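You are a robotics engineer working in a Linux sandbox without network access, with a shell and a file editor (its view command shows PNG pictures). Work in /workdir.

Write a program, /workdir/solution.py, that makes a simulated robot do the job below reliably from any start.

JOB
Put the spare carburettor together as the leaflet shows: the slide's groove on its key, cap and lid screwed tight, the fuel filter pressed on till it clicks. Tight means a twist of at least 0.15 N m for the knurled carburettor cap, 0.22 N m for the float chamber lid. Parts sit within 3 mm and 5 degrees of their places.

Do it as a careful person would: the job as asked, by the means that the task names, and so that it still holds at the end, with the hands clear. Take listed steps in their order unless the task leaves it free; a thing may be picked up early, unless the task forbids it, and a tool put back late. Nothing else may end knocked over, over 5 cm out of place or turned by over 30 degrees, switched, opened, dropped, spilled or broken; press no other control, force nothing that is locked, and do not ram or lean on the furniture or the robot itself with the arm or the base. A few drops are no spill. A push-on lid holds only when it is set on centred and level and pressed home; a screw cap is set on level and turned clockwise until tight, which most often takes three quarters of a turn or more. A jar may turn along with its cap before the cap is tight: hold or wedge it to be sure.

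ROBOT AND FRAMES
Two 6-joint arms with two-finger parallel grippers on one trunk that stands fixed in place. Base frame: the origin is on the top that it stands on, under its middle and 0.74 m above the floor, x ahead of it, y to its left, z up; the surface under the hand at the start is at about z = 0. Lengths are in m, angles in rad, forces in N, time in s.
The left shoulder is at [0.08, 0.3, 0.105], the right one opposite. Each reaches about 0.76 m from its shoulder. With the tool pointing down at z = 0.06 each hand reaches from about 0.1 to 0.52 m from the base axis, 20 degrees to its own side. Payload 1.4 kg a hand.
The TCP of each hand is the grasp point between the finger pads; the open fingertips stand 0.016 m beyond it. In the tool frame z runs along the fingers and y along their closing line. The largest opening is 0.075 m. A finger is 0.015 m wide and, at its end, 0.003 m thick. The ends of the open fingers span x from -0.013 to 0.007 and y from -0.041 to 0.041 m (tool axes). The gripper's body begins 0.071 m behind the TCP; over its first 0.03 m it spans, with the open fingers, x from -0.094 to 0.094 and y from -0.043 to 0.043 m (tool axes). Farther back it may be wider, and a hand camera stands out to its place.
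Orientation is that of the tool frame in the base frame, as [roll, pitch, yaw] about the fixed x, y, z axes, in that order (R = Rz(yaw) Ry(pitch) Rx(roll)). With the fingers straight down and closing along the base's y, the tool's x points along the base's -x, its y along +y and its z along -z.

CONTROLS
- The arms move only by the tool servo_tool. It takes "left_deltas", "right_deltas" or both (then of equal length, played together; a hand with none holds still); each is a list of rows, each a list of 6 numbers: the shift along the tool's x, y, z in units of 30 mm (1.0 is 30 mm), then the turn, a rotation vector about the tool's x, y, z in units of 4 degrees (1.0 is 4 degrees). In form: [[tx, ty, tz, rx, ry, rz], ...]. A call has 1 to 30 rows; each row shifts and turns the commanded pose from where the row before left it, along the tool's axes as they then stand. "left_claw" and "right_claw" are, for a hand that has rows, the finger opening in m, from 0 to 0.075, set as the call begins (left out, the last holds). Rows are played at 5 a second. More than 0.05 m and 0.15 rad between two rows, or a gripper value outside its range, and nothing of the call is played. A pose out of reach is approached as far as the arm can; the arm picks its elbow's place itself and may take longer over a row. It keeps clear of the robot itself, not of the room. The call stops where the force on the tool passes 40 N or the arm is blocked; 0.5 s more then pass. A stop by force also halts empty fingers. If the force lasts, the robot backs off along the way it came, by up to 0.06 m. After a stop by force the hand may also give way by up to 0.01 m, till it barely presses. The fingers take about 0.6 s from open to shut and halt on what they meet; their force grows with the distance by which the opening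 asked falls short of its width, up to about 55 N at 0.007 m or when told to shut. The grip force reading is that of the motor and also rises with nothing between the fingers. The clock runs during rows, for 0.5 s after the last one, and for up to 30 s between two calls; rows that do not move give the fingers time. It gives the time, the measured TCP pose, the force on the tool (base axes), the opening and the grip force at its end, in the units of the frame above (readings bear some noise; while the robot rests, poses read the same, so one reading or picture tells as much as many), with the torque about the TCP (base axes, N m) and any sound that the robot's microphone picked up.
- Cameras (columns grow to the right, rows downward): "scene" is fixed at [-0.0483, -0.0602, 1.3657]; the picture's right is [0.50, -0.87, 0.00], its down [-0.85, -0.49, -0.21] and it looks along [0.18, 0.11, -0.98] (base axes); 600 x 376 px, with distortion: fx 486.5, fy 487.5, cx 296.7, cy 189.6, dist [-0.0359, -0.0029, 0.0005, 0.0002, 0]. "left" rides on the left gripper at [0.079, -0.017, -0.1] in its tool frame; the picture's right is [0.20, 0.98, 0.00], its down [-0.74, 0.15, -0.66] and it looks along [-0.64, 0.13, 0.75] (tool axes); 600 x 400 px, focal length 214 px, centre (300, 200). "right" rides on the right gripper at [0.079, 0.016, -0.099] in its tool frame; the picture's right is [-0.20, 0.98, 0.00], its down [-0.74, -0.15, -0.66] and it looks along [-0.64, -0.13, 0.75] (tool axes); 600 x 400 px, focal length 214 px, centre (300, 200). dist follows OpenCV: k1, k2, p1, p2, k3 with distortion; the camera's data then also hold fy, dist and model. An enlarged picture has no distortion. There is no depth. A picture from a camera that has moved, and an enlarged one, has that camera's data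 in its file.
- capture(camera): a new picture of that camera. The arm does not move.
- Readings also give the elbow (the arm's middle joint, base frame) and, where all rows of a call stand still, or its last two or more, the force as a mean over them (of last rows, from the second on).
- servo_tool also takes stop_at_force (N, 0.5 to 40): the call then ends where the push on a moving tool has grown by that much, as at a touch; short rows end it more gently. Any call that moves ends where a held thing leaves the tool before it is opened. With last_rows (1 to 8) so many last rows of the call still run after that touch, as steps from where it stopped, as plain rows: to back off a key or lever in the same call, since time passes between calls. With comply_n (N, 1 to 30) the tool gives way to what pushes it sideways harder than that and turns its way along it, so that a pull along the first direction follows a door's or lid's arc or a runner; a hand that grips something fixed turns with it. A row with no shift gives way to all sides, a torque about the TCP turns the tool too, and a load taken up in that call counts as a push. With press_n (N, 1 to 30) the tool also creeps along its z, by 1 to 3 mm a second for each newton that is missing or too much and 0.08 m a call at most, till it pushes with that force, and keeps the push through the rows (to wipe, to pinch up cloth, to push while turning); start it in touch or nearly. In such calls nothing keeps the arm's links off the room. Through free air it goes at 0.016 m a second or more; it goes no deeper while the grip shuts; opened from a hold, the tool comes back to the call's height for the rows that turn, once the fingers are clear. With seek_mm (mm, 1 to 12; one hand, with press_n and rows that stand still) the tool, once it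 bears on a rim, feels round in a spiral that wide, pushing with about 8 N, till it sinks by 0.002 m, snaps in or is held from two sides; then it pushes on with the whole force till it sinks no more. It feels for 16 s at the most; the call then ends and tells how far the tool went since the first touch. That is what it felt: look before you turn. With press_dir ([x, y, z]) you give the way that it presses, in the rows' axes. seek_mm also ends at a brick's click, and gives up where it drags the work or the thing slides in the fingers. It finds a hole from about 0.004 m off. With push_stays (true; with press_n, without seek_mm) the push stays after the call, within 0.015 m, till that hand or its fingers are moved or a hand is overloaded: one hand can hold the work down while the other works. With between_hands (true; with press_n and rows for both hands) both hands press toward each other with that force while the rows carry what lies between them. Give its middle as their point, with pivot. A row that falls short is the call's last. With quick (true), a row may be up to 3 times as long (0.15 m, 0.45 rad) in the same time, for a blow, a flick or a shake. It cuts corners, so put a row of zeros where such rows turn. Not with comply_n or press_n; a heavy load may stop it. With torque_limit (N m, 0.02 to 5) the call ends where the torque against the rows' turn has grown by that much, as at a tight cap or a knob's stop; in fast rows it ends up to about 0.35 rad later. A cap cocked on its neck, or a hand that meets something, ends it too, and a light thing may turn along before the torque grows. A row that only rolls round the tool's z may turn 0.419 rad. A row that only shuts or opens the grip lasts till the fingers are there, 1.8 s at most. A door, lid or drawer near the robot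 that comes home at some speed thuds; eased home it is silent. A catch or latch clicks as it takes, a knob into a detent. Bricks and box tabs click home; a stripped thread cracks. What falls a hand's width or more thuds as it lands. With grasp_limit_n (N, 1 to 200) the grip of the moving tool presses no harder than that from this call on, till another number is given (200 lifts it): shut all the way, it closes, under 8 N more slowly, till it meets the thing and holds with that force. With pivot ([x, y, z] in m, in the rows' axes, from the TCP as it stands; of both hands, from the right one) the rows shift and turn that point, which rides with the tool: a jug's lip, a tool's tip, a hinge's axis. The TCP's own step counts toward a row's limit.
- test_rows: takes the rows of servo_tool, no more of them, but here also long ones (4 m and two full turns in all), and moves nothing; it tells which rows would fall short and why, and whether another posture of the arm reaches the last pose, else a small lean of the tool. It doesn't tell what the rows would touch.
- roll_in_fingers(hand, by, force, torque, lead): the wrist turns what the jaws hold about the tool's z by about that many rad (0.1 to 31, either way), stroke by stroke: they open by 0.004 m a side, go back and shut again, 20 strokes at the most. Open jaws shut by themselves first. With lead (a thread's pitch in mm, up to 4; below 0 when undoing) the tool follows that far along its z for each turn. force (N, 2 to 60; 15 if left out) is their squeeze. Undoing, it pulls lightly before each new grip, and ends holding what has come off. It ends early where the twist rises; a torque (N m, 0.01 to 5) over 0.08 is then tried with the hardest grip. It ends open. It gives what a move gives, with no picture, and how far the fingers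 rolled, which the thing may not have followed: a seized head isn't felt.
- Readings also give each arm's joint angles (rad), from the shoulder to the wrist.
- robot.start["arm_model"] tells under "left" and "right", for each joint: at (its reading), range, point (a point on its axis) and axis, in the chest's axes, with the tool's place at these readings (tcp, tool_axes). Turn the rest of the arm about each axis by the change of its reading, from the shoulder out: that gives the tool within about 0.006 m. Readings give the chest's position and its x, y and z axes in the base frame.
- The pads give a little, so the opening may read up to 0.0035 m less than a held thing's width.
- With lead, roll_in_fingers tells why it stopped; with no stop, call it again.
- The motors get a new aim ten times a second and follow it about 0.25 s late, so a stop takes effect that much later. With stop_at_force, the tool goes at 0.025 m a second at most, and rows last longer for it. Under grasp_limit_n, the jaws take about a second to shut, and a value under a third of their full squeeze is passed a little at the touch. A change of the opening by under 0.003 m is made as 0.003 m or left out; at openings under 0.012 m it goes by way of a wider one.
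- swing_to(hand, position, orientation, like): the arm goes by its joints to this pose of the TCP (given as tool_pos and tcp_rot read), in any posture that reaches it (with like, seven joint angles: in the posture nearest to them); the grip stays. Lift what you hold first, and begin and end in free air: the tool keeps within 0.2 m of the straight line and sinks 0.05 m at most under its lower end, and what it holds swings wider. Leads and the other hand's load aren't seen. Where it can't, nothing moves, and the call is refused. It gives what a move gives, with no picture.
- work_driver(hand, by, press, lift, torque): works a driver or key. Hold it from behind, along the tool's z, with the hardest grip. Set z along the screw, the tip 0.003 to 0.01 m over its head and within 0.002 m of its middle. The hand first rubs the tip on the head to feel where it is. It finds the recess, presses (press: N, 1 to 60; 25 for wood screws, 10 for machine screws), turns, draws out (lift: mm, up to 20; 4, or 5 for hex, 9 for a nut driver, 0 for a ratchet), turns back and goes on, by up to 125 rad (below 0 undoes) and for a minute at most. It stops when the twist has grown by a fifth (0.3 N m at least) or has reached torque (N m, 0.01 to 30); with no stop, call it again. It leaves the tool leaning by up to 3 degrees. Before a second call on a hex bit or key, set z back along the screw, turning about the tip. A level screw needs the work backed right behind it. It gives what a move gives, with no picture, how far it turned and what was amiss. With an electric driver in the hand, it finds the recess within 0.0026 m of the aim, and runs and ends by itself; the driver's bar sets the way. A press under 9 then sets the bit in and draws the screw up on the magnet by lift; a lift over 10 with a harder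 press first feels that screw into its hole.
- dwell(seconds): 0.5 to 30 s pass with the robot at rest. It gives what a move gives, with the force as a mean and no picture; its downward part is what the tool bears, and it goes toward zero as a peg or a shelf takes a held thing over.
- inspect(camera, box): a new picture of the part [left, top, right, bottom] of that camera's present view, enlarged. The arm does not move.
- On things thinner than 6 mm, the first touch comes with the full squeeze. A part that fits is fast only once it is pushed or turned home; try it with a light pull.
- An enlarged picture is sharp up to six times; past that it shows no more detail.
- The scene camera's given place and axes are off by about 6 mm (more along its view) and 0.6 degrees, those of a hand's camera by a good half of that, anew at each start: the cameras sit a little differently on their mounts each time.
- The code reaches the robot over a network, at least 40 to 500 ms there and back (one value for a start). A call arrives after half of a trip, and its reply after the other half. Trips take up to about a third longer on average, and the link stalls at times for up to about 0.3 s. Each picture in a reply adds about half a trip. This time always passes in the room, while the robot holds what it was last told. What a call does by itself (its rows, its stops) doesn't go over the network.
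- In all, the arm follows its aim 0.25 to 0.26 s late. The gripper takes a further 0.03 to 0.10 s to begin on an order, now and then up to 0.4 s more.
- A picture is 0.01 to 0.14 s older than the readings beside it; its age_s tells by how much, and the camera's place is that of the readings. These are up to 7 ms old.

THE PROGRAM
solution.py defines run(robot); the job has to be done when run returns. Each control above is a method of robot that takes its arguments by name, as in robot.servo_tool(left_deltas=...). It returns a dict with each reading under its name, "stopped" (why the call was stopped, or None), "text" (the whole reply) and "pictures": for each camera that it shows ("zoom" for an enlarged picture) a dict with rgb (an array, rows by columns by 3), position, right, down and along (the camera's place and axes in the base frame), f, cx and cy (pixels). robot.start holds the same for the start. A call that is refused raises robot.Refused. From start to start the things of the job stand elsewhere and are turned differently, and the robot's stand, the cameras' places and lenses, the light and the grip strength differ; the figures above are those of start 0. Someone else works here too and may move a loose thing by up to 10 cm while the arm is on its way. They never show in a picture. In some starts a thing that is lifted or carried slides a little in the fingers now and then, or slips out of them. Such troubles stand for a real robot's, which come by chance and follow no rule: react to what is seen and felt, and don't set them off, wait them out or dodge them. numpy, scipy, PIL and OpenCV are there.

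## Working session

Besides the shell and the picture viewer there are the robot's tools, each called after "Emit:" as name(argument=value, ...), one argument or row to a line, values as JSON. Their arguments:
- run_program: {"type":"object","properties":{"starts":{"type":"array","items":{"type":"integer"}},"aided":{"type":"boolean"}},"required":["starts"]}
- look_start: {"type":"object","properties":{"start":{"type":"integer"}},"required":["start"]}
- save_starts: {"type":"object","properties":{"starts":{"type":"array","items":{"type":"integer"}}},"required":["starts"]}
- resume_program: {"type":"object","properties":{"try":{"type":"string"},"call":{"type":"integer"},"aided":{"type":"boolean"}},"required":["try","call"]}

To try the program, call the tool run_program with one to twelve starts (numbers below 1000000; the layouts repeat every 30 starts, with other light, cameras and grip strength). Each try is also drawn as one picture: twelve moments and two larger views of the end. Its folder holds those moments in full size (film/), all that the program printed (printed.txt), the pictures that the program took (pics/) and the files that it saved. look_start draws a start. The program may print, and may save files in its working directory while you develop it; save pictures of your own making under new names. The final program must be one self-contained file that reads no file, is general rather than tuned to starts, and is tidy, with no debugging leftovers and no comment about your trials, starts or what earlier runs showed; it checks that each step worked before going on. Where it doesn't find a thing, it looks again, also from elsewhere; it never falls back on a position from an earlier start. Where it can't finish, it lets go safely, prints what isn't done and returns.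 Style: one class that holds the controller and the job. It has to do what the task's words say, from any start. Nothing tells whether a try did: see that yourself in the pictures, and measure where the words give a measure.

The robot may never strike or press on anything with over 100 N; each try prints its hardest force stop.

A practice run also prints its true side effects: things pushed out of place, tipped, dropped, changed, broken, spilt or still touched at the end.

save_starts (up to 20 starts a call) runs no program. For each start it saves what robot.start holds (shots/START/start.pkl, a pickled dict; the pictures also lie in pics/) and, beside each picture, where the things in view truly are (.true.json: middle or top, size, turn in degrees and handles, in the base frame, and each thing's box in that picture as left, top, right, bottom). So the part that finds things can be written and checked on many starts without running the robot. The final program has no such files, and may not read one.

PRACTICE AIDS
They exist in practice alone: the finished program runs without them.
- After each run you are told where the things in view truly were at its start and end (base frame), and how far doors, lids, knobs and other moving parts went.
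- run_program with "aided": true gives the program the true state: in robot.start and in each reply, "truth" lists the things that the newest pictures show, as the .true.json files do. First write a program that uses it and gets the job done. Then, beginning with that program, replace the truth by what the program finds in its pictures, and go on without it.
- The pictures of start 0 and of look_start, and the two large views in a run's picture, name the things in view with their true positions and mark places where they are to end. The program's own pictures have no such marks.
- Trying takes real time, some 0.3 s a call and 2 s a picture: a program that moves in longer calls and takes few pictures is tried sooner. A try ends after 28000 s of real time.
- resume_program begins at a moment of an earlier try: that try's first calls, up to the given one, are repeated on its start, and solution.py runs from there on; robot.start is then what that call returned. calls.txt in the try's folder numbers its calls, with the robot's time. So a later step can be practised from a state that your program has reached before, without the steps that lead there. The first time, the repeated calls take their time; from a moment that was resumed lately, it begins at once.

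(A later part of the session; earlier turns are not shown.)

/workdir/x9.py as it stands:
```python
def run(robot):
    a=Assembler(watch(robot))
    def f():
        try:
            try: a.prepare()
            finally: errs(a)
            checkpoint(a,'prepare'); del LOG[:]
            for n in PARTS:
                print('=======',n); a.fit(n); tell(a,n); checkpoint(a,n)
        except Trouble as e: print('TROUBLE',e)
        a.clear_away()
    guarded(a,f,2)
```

```bash
cd /workdir; wc -l src/*.py devtail.py x9.py; cat src/m_handle.py
```

```text
   206 src/a_geo.py
   219 src/b_vis.py
   119 src/c_shapes.py
   184 src/d_parts.py
   167 src/e_find.py
   329 src/k_core.py
   104 src/l_find.py
   111 src/l_plan.py
   357 src/m_handle.py
    78 src/n_job.py
   119 devtail.py
    12 x9.py
  2005 total

    # -------------------------------------------------------------- measuring

    def part_view(self, hand, name, T, margin):
        """An enlarged picture of the part, made ready for fitting its edges."""
        points = place(T, hull_points(PARTS[name]['shape']))
        view = self.view(hand, points, margin)
        if name == 'spring':  # its outline is filled in across the fingers' edges
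            view = spring_view(dict(view, cover=join((self.tool(hand), gripper_cover(self.gap(hand) + 3)))), points.mean(0))
        return view

    def measure_lying(self, hand, name):
        """Measures from close by where the part rests; if it isn't there, it is forgotten."""
        T, thing = self.things.pop(name)
        self.last_seen[name] = T[:3, 3]
        view = self.part_view(hand, name, T, 14)
        view = behind(view, *(item for key, item in self.things.items() if key == 'body' or 'stands' in key))
        loose = 0.02 if tilt_of(T) < 0.05 else 0.08
        starts, leeway = [T], (4, 4, 1, loose, loose, .3)
        if name == 'spring' and T[2, 3] < 45:
            starts, leeway = bedded(name, T, view['camera'][:3, 3], self.flats()), BEDDED
        fits = [fit_part(view, thing, start, (1.2, 1, .7, .5, .4, .3), leeway)
                for start in starts + slide_about(view, thing, np.array(starts), 10)]
        T0 = T
        T, score = best(fits)
        if name == 'slide' and score > 0.35:
            T = oriented(view, T)
            if tilt_of(T) < 0.7:
                T, score = fit_edges([view], KEYED_SLIDE, T, (.4, .3, .25), leeway, 0.6)
        self.debug('lying ' + name, view, thing, T, score, to_six(inv(T0) @ T) * [1, 1, 1, 57, 57, 57])
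        if score > 0.35:
            self.things[name] = (T, thing)
        return name in self.things

    def holding(self, hand):
        """Whether the fingers still have their load; if not, it is forgotten."""
        load = self.arms[hand]['load']
        if load is None:
            return False
        self.last_seen[load['name']] = self.tool(hand)[:3, 3]
        if self.gap(hand) > PARTS[load['name']]['width'] - 4.5 and self.squeeze(hand) > 1:
            return True
        self.debug('LOST', None, None, None, load['name'], self.gap(hand), self.squeeze(hand))
        self.arms[hand]['load'] = None
        return False

    def measure_held(self, hand):
        """Measures how the part sits in the fingers; False if it is no longer there."""
        if not self.holding(hand):
            return False
        load, tool = self.arms[hand]['load'], self.tool(hand)
        name, grip = load['name'], load['grip']
        view = behind(self.part_view(hand, name, tool @ grip, 9), self.things['body'])
        thing = KEYED_SLIDE if load['keyed'] else PARTS[name]['shape']
        T, score = fit_held(view, thing, tool, grip, name == 'spring' or name == 'needle' and grip[2, 2] > -0.5)
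        self.debug('held ' + name, view, thing, tool @ T, score, to_six(T @ inv(grip))[3:] * 57, (T - grip)[:3, 3], self.gap(hand), self.squeeze(hand))
        if score > 0.35:
            load['grip'] = T
        return True

    def measure_body(self, hand):
        """The body's pose as this hand sees it from where it is; None if the hand had to go and look for it."""
        load, thing = self.arms[hand]['load'], self.things['body'][1]
        view = self.view(hand, place(self.body, LANDMARKS), 5)
        if load is not None:
            view = behind(view, (self.tool(hand) @ load['grip'], PARTS[load['name']]['shape']))
        middle = shift(z=75)
        thing = join((inv(middle), thing))
        T, score = fit_edges([view], thing, self.body @ middle, (2, 1.5, 1, 1, .6, .5, .4), (2, 2, 1, .001, .001, .01))
        self.debug('body', view, thing, T, score, to_six(inv(self.body @ middle) @ T) * [1, 1, 1, 57, 57, 57])
        T = T @ inv(middle)
        if score < 0.42:
            return self.body if score > 0.25 else self.find_body(hand)
        moved = to_six(inv(self.body) @ T)
        if norm(moved[:2]) > 2.5 or abs(moved[5]) > 2 * DEG:
            self.set_body(T)
        return T

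    def pose_on_site(self, hand, name):
        """Looks at the part's place on the body; gives the pose in which it sits there, or None."""
        part = PARTS[name]
        for look in range(3):
            top = place(self.body @ seat_of(name), [part['length'] * Z])[0]
            body = self.measure_body(hand) if self.look_down(hand, top, elsewhere=look > 0) else None
            if body is None:
                continue
            view = self.part_view(hand, name, body @ seat_of(name, part['seat'] + 5), 10)
            view = behind(view, (body, self.things['body'][1]))
            T, score = fit_on_site(view, name, body)
            self.debug('site ' + name, view, part['shape'], T, score, to_six(inv(body @ seat_of(name)) @ T) * [1, 1, 1, 57, 57, 57])
            if score > 0.4 and (name not in COLOURED or colour_share(view, name, T) > 0.3):
                return self.body @ inv(body) @ T
        return None

    # -------------------------------------------------------------- handling

    def settle(self, hand, goal, **options):
        """Goes straight to the true pose and makes up for what the soft joints leave over."""
        arm = self.arms[hand]
        if not self.line(hand, goal, wait=2, **options):
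            return False
        want = arm['aim']
        for _ in range(2):
            miss = to_six(inv(self.reading(hand)) @ want)
            if not 0.4 < norm(miss[:3]) < 4:
                break
            self.play(hand, arm['aim'] @ from_six(miss), wait=2)
        self.debug('settle', None, None, None, to_six(inv(self.reading(hand)) @ want) * [1, 1, 1, 57, 57, 57])
        arm['aim'] = want
        return norm((self.reading(hand) - want)[:3, 3]) < 4

    def grip(self, hand, name):
        """Shuts the fingers on the part, no harder than it bears; False if they don't meet it."""
        part = PARTS[name]
        self.play(hand, [], wait=8, gap=0, grasp_limit_n=part.get('squeeze', 200))
        return abs(self.gap(hand) - part['width'] + 1) < 3

    def let_go(self, hand):
        load, self.arms[hand]['load'] = self.arms[hand]['load'], None
        part = PARTS[load['name']]
        self.things[load['name']] = (self.tool(hand) @ load['grip'], part['shape'])
        self.set_gap(hand, part['width'] + 8)

    def pick(self, hand, name, grasp):
        """Takes the part with that grasp and lifts it; False if it has to be found or planned anew."""
        arm, part, planned = self.arms[hand], PARTS[name], self.things[name][0]
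        tool = planned @ grasp
        roomy = (self.pick_ease(hand, name, tool[None], 2, 16)[0] > -np.inf
                 and own_room(arm, solve(arm, tool), place(tool, gripper_points(75))) > 25)
        gap = part['width'] + (16 if roomy else 8)
        self.take_turn(hand, gap)
        if not self.travel(hand, solve(arm, tool @ shift(z=-BACK))):
            return False
        for back in (14, 0):
            ready = self.measure_lying(hand, name)
            if ready:
                T = self.things[name][0]
                moved = to_six(inv(planned) @ T)
                ready = (norm(moved[:3]) < 12 and norm(moved[3:]) < 12 * DEG
                         and self.pick_ease(hand, name, (T @ grasp)[None], 0)[0] > -np.inf
                         and self.settle(hand, T @ grasp @ shift(z=-back), step=8))
            if not ready:
                self.line(hand, tool @ shift(z=-BACK))
                return False
        taken = self.tool(hand)
        gripped = self.grip(hand, name)
        self.debug('grip', None, None, None, self.gap(hand), self.squeeze(hand))
        if not gripped:
            self.set_gap(hand, gap)
            self.line(hand, taken @ shift(z=-BACK))
            return False
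        grip = inv(taken) @ self.things.pop(name)[0]
        grip[1, 3] -= place(grip, place(inv(grip), [PADS]) * Z)[0, 1]
        arm['load'] = dict(name=name, grip=grip, points=hull_points(part['shape']), rested=T,
                           keyed=name == 'slide' and tilt_of(T) < 0.7)
        self.rise(hand, LIFT)
        return self.measure_held(hand)

    def lay_down(self, hand, rest=None):
        """Lays the held part down at that pose, or else as it lay before: there or on any free spot."""
        arm = self.arms[hand]
        load = arm['load']
        name, rested = load['name'], load['rested']
        self.get_clear(hand, self.carried_points(hand))
        way = resting(name, PI / 2 * (tilt_of(rested) > 0.7 or name == 'needle'))
        rests = [rest] * (rest is not None) + [rested]
        for rest in rests + [pose(spot) @ turn(Z, yaw) @ way for spot in self.free_spots(name) for yaw in YAWS[::6]]:
            goals = rest @ turn(Z, YAWS[:1 if load['keyed'] else None])
            merit = self.pick_ease(hand, name, goals @ inv(load['grip']), 0)
            rest = goals[merit.argmax()]
            there = merit.max() > -np.inf and self.travel(hand, solve(arm, shift(z=LIFT) @ rest @ inv(load['grip'])))
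            if there or not self.holding(hand):
                break
        else:
            raise Trouble(f'there is nowhere to lay the {name} down')
        if not self.measure_held(hand):
            return
        tool = rest @ inv(load['grip'])
        if self.settle(hand, shift(z=6) @ tool, step=8):
            self.line(hand, shift(z=-0.7) @ tool, 2, wait=2)
        if self.holding(hand):
            self.let_go(hand)
        self.line(hand, tool @ shift(z=-BACK), 8, wait=2)

    def sink(self, hand, way):
        """Lowers the tool through the poses in short steps, steering the part's end; False once something holds it back."""
        arm = self.arms[hand]
        lags, trim = [(self.tool(hand) - way[0])[2, 3]], np.zeros(3)
        for T in np.concatenate([steps(A, B, 1.6, 0.1) for A, B in chain(way)]):
            self.follow(hand, T)
            miss = ((self.tool(hand) - T) @ arm['load']['grip'])[:3, 3]
            lags.append(miss[2])
            if self.state['stopped'] or lags[-1] > np.median(lags) + 2.2:
                self.debug('blocked', None, None, None, (T - way[-1])[2, 3], miss, trim, np.array(lags))
                return False
            step = np.clip(trim + 0.7 * miss * (1, 1, 0), -2.5, 2.5) - trim
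            trim, arm['aim'] = trim + step, pose(step) @ arm['aim']
            self.debug('steer', None, None, None, miss, trim)
        self.debug('sunk', None, None, None, np.array(lags))
        return True

    def press(self, hand, tool_at_height):
        """Presses the held part straight down, harder and harder, then eases off; True if it clicked.

        Each soft joint is sent past its place by as much as its share of the push bends it.
        """
        arm = self.arms[hand]
        grip = arm['load']['grip']

        def pushing(force):
            off = inv(tool_at_height(0) @ grip) @ self.tool(hand) @ grip
            q = solve(arm, tool_at_height(off[2, 3]))
            heights = [(tool_at(arm, q + step * np.eye(6), arm['errors']) @ grip)[:, 2, 3] for step in (0, 0.001)]
            return tool_at(arm, q - np.multiply.outer(force, np.subtract(*heights) / -STIFFNESS)), off

        for force in np.arange(2, 36, 2.0):
            steady = self.play(hand, pushing(force)[0], wait=3)
            clicked, off = 'snap' in self.state['text'], pushing(force)[1]
            self.press_line(hand, force, off)
            if clicked or not steady or norm(off[:2, 3]) > 9 or tilt_of(off) > 12 * DEG:
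                break
        self.play(hand, pushing(np.linspace(force * steady, 0, 8))[0], wait=3)
        return clicked or 'snap' in self.state['text']

    def insert(self, hand):
        """Sets the held part into or onto its place, and lets go of it if it goes in."""
        arm = self.arms[hand]
        load = arm['load']
        name, part = load['name'], PARTS[load['name']]
        spins = turn(Z, YAWS[:1 if name == 'slide' else None])
        merit, drops = self.seat_ease(hand, name, spins @ inv(load['grip']), 0)
        spin, drop = spins[merit.argmax()], drops[merit.argmax()]
        self.debug('seat ease', None, None, None, merit.max(), drop)
        if merit.max() == -np.inf or not self.travel(
                hand, solve(arm, self.body @ seat_of(name, part['mouth'] + 10) @ spin @ inv(load['grip']))):
            self.debug('NO WAY')
            return
        for ahead, aside in NUDGES[:None if name in ('needle', 'spring') else 5]:
            ways = unit(self.tool(hand)[:3, 1] * (1, 1, 0))
            nudge = pose((aside * ways + ahead * np.cross(ways, Z)) * part.get('nudge', 0.8))
            if name == 'slide':
                spin = turn(Z, 4 * DEG * (ahead + 2 * aside))

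            def tool_at_height(z):
                return nudge @ body @ seat_of(name, z) @ spin @ inv(load['grip'])

            for over in (8, 6):
                body = self.measure_body(hand)
                if body is None or not self.measure_held(hand):
                    return
                if self.seat_ease(hand, name, (spin @ inv(load['grip']))[None], -1)[0][0] == -np.inf:
                    self.debug('NO LONGER')
                    return
                self.settle(hand, tool_at_height(part['mouth'] + over), step=5)
            way = [tool_at_height(z) for z in (part['mouth'] + over, drop + 8 * (name == 'filter'))]
            if name == 'spring':  # its distance from the camera is unsure, so it enters along the line of sight
                sight = unit(way[0][:3, :3] @ (load['grip'] - arm['mount'])[:3, 3])
                way[1:1] = pose(np.outer((-2.5, 3), sight)) @ tool_at_height(SLIDE_TOP)
            sunk = self.sink(hand, way)
            clicked = name == 'filter' and self.press(hand, tool_at_height)
            before = load['grip']
            if not (self.holding(hand) if name == 'spring' else self.measure_held(hand)):
                return
            T = self.tool(hand) @ load['grip']
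            high, caught = (inv(body @ seat_of(name, drop)) @ T)[2, 3], tilt_of(inv(before) @ load['grip']) > 2.5 * DEG
            self.debug('inserted', None, None, None, high, drop, clicked, caught)
            if caught and name == 'washer':
                self.line(hand, pose(-1.5 * unit(T[:3, 2] * (1, 1, 0))) @ self.tool(hand), 1, wait=2)
            if clicked or name != 'filter' and high < (1.5 if not sunk or caught and 'twist' in part else 3.5):
                self.let_go(hand)
                self.rise(hand, 22)
                return
            self.rise(hand, part['mouth'] + 9 - drop - high)

    # -------------------------------------------------------------- screwing

    def screw_tool(self, axis, z, yaw):
        """The tool's pose about a cap whose lower end is at the height z."""
        return axis @ shift(z=z + 7.5) @ turn(Z, yaw) @ DOWN @ shift(0, 0, -12.5)

    def stroke_range(self, hand, name):
        """The longest run of yaws through which the open hand turns freely about the part, clockwise."""
        part, yaws = PARTS[name], np.arange(360, -360, -5) * DEG
        free = np.ones(len(yaws), bool)
        for z, margin, least in ((part['seat'], 0, 1.5), (part['seat'], 15, 2.5), (part['seat'] + 22, 8, 3)):
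            tools = self.screw_tool(self.body @ part['site'], z, yaws)
            free &= self.feasible(hand, tools, part['width'] + margin, least, without=(name,), slack=0.08)[1]
        runs = np.split(np.arange(len(yaws)), np.flatnonzero(np.diff(free)) + 1)
        return max((yaws[run] for run in runs if free[run[0]]), key=len, default=yaws[:0])[:45]

    def twist(self, hand):
        return self.state[hand + '_wrist_torque'][2]

    def turned_from(self, hand, axis, yaw):
        """How far the tool has turned clockwise about the axis from that yaw."""
        return (yaw - np.arctan2(*(inv(axis) @ self.tool(hand) @ DOWN)[1::-1, 0]) + 0.3) % (2 * PI) - 0.3

    def tighten(self, hand, name, tools, idle):
        """Goes through the tool poses while the twist lasts; True once that is well over what the part needs."""
        for step, tool in enumerate(tools):
            self.follow(hand, tool, wait=2)
            self.state_line(hand, 'tighten')
            twist = self.twist(hand) - idle
            if twist > PARTS[name]['twist'] + (0.17 if step < 25 else 0.05):
                return True
            if step > 3 and twist < 0.08:
                break
        return False

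    def screw(self, name):
        """Turns the part on its neck down, stroke by stroke, until it is tight.

        False if it isn't there or sits cocked; one that binds in the first stroke is turned back off.
        """
        part = PARTS[name]
        hand, yaws = max(((hand, self.stroke_range(hand, name)) for hand in self.HANDS), key=lambda item: len(item[1]))
        self.debug('strokes', None, None, None, hand, np.degrees(yaws[[0, -1]]))
        z, gap = part['drops'][0], part['width'] + 9
        self.things[name] = (self.body @ seat_of(name, z), part['shape'])
        self.take_turn(hand, gap)
        if len(yaws) < 8 or not self.travel(
                hand, solve(self.arms[hand], self.screw_tool(self.body @ part['site'], z + 22, yaws[0]))):
            raise Trouble(f'no hand can turn the {name}')
        way = np.linspace(yaws[0], yaws[-1], int((yaws[0] - yaws[-1]) / 0.135) + 2)
        turned, idle, tight = 0.0, [0.06], False
        for _ in range(int(6 * 2 * PI / np.ptp(way))):
            if self.measure_lying(hand, name) and tilt_of(self.things[name][0]) < 4 * DEG:
                axis = shift(*self.things[name][0][:2, 3]) @ pose(R=self.body[:3, :3])
            elif not turned:
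                break
            self.settle(hand, self.screw_tool(axis, z, way[0]), step=6)
            self.play(hand, [], wait=5, gap=0, grasp_limit_n=200)
            sunk = np.maximum(z - (way[0] - way) / (2 * PI), part['seat'])
            free = self.follow(hand, self.screw_tool(axis, sunk - 0.4, way)[1:], torque_limit=part['twist'] + 0.1)
            self.state_line(hand, 'stroke')
            stroke = self.turned_from(hand, axis, way[0])
            turned += stroke
            z = max(z - stroke / (2 * PI), part['seat'])
            if free:
                idle.append(self.twist(hand))
            else:
                onward = np.arange(way[0] - stroke - 2 * DEG, way[-1], -2 * DEG)
                tight = self.tighten(hand, name, self.screw_tool(axis, z - 0.4, onward), np.median(idle))
            back = self.screw_tool(axis, z, way[way[0] - way < max(self.turned_from(hand, axis, way[0]), 0.01)][::-1])
            if tight and turned == stroke:
                self.follow(hand, back, wait=2)
                turned, tight = 0.0, False
            self.set_gap(hand, gap)
            self.things[name] = (axis @ shift(z=z), part['shape'])
            self.debug('turned', None, None, None, turned / DEG, z, tight, np.median(idle))
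            if tight or not turned:
                break
            self.follow(hand, back, wait=2)
        self.rise(hand, 22)
        if turned and not tight:
            raise Trouble(f'the {name} turns without getting tight')
        return tight
```

```bash
cd /workdir; cat src/n_job.py; cat devtail.py x9.py
```

```text
    # -------------------------------------------------------------- the job

    def prepare(self):
        """Learns both arms' errors and where everything stands."""
        for hand in self.HANDS:
            self.park(hand)
        for hand in self.HANDS:
            self.take_turn(hand, 75)
            self.find_mount(hand)
            self.calibrate(hand)
        self.find_furniture()
        self.things['needle'] = (self.things['left board'][0] @ NEEDLE_STAND, PARTS['needle']['shape'])
        self.things['washer'] = (self.things['right board'][0] @ WASHER_STAND, PARTS['washer']['shape'])
        self.search(list(PARTS)[::-1])

    def bring(self, name, again):
        """One go at taking the part from where it lies to its place; False if it can't be there yet."""
        if not self.search([name]):
            raise Trouble(f'the {name} is not to be seen')
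        if not self.examine(name, again):
            return False
        plan = self.plan(name)
        if plan is None:
            for arm in self.arms.values():
                arm['snags'].clear()
            del self.things[name]
            return False
        hand, grasp, rest = plan
        if not self.pick(hand, name, grasp):
            return False
        for _ in range(2 * (rest is None)):
            self.insert(hand)
            if not self.holding(hand):
                return True
        self.lay_down(hand, rest)
        return False

    def is_home(self, name):
        """Checks the part by its twist, its click, or its look; if it isn't home, notes how it sits."""
        part, set_in = PARTS[name], name in self.things
        if set_in and (self.screw(name) if 'twist' in part else name == 'filter'):
            return True
        T = self.pose_on_site(self.active, name)
        if T is None:
            self.things.pop(name, None)
            return set_in and 'leeway' in part and not self.search([name])
        self.things[name] = (T, part['shape'])
        off = inv(self.body @ seat_of(name)) @ T
        return 'leeway' in part and off[2, 3] < part['leeway'] and tilt_of(off) < 8 * DEG

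    def fit(self, name):
        if not any(self.bring(name, go > 0) and self.is_home(name) for go in range(20)):
            raise Trouble(f'the {name} does not go in')
        self.things.pop(name, None)
        self.fitted.append(name)
        self.set_body(self.body)

    def clear_away(self):
        """Lays down what is still held and takes both hands out of the way."""
        for hand in sorted(self.HANDS, key=lambda hand: hand != self.active):
            try:
                if self.holding(hand):
                    self.lay_down(hand)
                self.park(hand)
            except (Trouble, self.robot.Refused) as trouble:
                print(f'The {hand} hand stays where it is: {trouble}')

    def do_job(self):
        try:
            self.prepare()
            for name in PARTS:
                self.fit(name)
        except (Trouble, self.robot.Refused) as trouble:
            print(f'Stopped: {trouble}')
        self.clear_away()
        undone = [name for name in PARTS if name not in self.fitted]
        print('Not fitted: ' + ', '.join(undone) if undone else 'The carburettor is put together.')


# ---- development only
import pickle, time as _time
np.set_printoptions(precision=2, suppress=True, linewidth=200)
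LOG=[]; CALLS=[0]; BUDGET=[1400]
def pack(view):
    return dict(jpg=cv2.imencode('.png',(view['rgb']*255+.5).astype(np.uint8))[1],**{k:v for k,v in view.items() if k not in('rgb','soft')})
def _debug(self,tag,view=None,thing=None,T=None,*rest):
    print('%5.0f #%d'%(self.state['time_s'],CALLS[0]),tag,*['%.2f'%r if isinstance(r,float) else r for r in rest])
    if view is not None:
        LOG.append(dict(tag=tag,view=pack(view),thing=thing,T=T,rest=rest,t=self.state['time_s'],truth=dict(TRUTH),body=self.body,tools={h:self.tool(h) for h in self.arms},gaps={h:self.gap(h) for h in self.arms}))
Assembler.debug=_debug
TRUTH={}
def watch(robot):
    def wrapped(f,name):
        def g(**kw):
            if CALLS[0]>BUDGET[0]: raise RuntimeError('call budget')
            r=f(**kw); CALLS[0]+=1
            if 'heard' in r['text']: print('   HEARD #%d'%CALLS[0],[l for l in r['text'].split('\n') if 'heard' in l])
            for t in r.get('truth') or []: TRUTH[t['name']]=t
            if r.get('stopped') or 'out of reach' in r['text']: print('   !',name,r.get('stopped'),[l for l in r['text'].split('\n') if 'reach' in l])
            return r
        return g
    class R: pass
    w=R(); w.start=robot.start; w.Refused=robot.Refused
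    for t in robot.start.get('truth') or []: TRUTH[t['name']]=t
    for n in('servo_tool','capture','inspect','dwell','roll_in_fingers','test_rows','swing_to'): setattr(w,n,wrapped(getattr(robot,n),n))
    return w
def dump(a):
    pickle.dump(dict(log=LOG,arms=a.arms,body=a.body,truth=TRUTH,things=a.things,extra={k:v for k,v in a.__dict__.items() if k not in('robot','state','arms','body','things','travel')}),open('log.pkl','wb'))
SHORT=dict(slide='throttle slide',needle='jet needle',spring='slide spring',cap='knurled carburettor cap',float='brass float',washer='red fibre washer',lid='float chamber lid',filter='fuel filter')
def restore(a,path):
    D=pickle.load(open(path,'rb')); a.body=D['body']; a.things=D['things']; a.__dict__.update(D['extra'])
    a.arms=D['arms']
    for h in a.arms: a.arms[h]['aim']=a.reading(h); a.arms[h].setdefault('snags',[])
def true_pose(a,n):
    t=TRUTH[n]; c=np.array(TRUTH['spare carburettor']['centre'])*[1000,1000,0]
    return a.body@pose(np.array(t['centre'])*1000-c)@turn(Z,(t['yaw']+90)*DEG),t
def from_truth(a,only=None):
    flat=lambda T:shift(z=-T[2,3])@T
    a.things['leaflet']=(flat(true_pose(a,'carburettor leaflet')[0])@shift(-100),LEAFLET)
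    for h,n in(('left','slide parts board'),('right','float parts board')): a.things[h+' board']=(flat(true_pose(a,n)[0]),BOARD); a.things[h+' stands']=(flat(true_pose(a,n)[0]),STANDS[h])
    for k,n in SHORT.items():
        if n in TRUTH and k not in a.fitted and only in(None,k):
            T,t=true_pose(a,n)
            if t['tilt']>80: T=T@turn(Z,-PI/2)@turn(Y,PI/2)
            a.things[k]=(T@shift(z=-PARTS[k]['length']/2),PARTS[k]['shape'])
    if 'needle' not in a.things and 'needle' not in a.fitted and only is None: a.things['needle']=(a.things['left board'][0]@NEEDLE_STAND,PARTS['needle']['shape'])
def tell(a,k):
    t=TRUTH.get(SHORT[k]); c=np.array(TRUTH['spare carburettor']['centre'])*[1000,1000,0]
    if t: print('   TRUE',k,np.array(t['centre'])*1000-c,'yaw',t['yaw'],'tilt',t['tilt'],t['foot_top_z'],{x:t[x] for x in t if x not in('name','centre','size','yaw','tilt','foot_top_z','box')})
def state(a,h,tag=''):
    s=a.state; print('   %s %.0f'%(tag,s['time_s']),h,'tool',place(inv(a.body),[a.tool(h)[:3,3]])[0],'lag',(a.arms[h]['aim']-a.reading(h))[:3,3],'F',s[h+'_force'],s.get(h+'_mean force'),'T',s[h+'_wrist_torque'],'gap %.1f'%a.gap(h),s[h+'_finger_force'],[l for l in s['text'].split('\n') if 'sound' in l or 'heard' in l])
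def resumed(robot,run,s):
    st=pickle.load(open(f'/workdir/shots/{s}/start.pkl','rb')); w=watch(robot); now=w.start; w.start=st
    a=Assembler(w); a.state=now; p=f'/workdir/runs/{run:03d}_start{s}/log.pkl'; restore(a,p)
    for k,v in pickle.load(open(p,'rb'))['truth'].items(): TRUTH.setdefault(k,v)
    return a

Assembler.state_line=lambda a,h,tag:state(a,h,tag)
def _soft(a,name,height):
    print('CHECK FAILED',name,height); tell(a,name); t=TRUTH.get(SHORT[name]); return False
Assembler.soft_check=_soft
def truth_search(a,name):
    h=a.active or 'left'; a.set_gap(h,0); a.park(h)
    TRUTH.pop(SHORT[name],None)
    a.robot.capture(camera='scene')
    for h in a.HANDS:
        if SHORT[name] not in TRUTH: a.view(h)
    if SHORT[name] not in TRUTH: raise Trouble('no truth for '+name)
    from_truth(a,name); print('FROM TRUTH',name); tell(a,name)
if not hasattr(Assembler,'search'): Assembler.search=truth_search
def press_line(a,h,force,off):
    arm=a.arms[h]; q=a.angles(h); T=tool_at(arm,q); M=tool_at(arm,q+1e-4*np.eye(6))
    J=np.c_[(M[:,:3,3]-T[:3,3])/1000,to_six(M@inv(T))[:,3:]]/1e-4
    F=a.state.get(h+'_mean force') or a.state[h+'_force']
    print('   press %d'%force,'off',to_six(off)*[1,1,1,57,57,57],'F',F,'dq',((angles_of(arm,arm['aim'])-q)*1000).round(),'tau',-J@np.r_[a.state[h+'_force'],a.state[h+'_wrist_torque']])
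Assembler.press_line=press_line

import sys,traceback,contextlib
def guarded(a,f,tail=6):
    with open('out.txt','w') as o, contextlib.redirect_stdout(o):
        try: f()
        except Exception: print(traceback.format_exc()[-700:])
    dump(a); L=open('out.txt').read().strip().split('\n')
    print(a.fitted,*[l[:150] for l in L[-tail:] if tail],sep='\n')
def resumed2(robot,run,s,after,call=0):
    st=pickle.load(open(f'/workdir/shots/{s}/start.pkl','rb')); w=watch(robot); now=w.start; w.start=st; CALLS[0]=call
    a=Assembler(w); a.state=now; p=f'/workdir/runs/{run:03d}_start{s}/after_{after}.pkl'; restore(a,p)
    for k,v in pickle.load(open(p,'rb'))['truth'].items(): TRUTH.setdefault(k,v)
    return a
def checkpoint(a,n):
    print('CHECKPOINT',n,CALLS[0])
    pickle.dump(dict(log=[],arms=a.arms,body=a.body,truth=TRUTH,things=a.things,extra={k:v for k,v in a.__dict__.items() if k not in('robot','state','arms','body','things','travel')}),open(f'after_{n}.pkl','wb'))
def errs(a):
    o=[]
    for k,n in SHORT.items():
        if k in a.things and n in TRUTH:
            T=a.things[k][0]; P,t=true_pose(a,n); e=place(T,[PARTS[k]['length']/2*Z])[0]-P[:3,3]
            if norm(e)>5 or abs(tilt_of(T)/DEG-t['tilt'])>5: o.append('%s %s tilt %.0f/%.0f'%(k,e.round(),tilt_of(T)/DEG,t['tilt']))
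    for k,n,dx in(('left board','slide parts board',0),('right board','float parts board',0),('leaflet','carburettor leaflet',92)):
        if k in a.things and n in TRUTH:
            e=to_six(inv(true_pose(a,n)[0])@a.things[k][0]@shift(dx))[[0,1,5]]*(1,1,57)
            if np.abs(e).max()>5: o.append('%s %s'%(k,e.round()))
    print('ERRS',CALLS[0],o)
def start_no():
    import os,re
    m=re.search(r'start(\d+)',os.getcwd())
    return int(m.group(1)) if m else None
def start_match(robot):
    for s in range(20):
        st=pickle.load(open(f'/workdir/shots/{s}/start.pkl','rb'))
        if np.allclose(st['pictures']['scene']['position'],robot.start['pictures']['scene']['position'],atol=1e-4): return s
def quick(robot,run=27):
    """fresh start with the calibration of an earlier run on the same start"""
    s=start_match(robot); a=Assembler(watch(robot)); restore(a,f'/workdir/runs/{run:03d}_start{s}/after_prepare.pkl')
    for h in a.HANDS: a.park(h)
    return a,s
def run(robot):
    a=Assembler(watch(robot))
    def f():
        try:
            try: a.prepare()
            finally: errs(a)
            checkpoint(a,'prepare'); del LOG[:]
            for n in PARTS:
                print('=======',n); a.fit(n); tell(a,n); checkpoint(a,n)
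        except Trouble as e: print('TROUBLE',e)
        a.clear_away()
    guarded(a,f,2)
```

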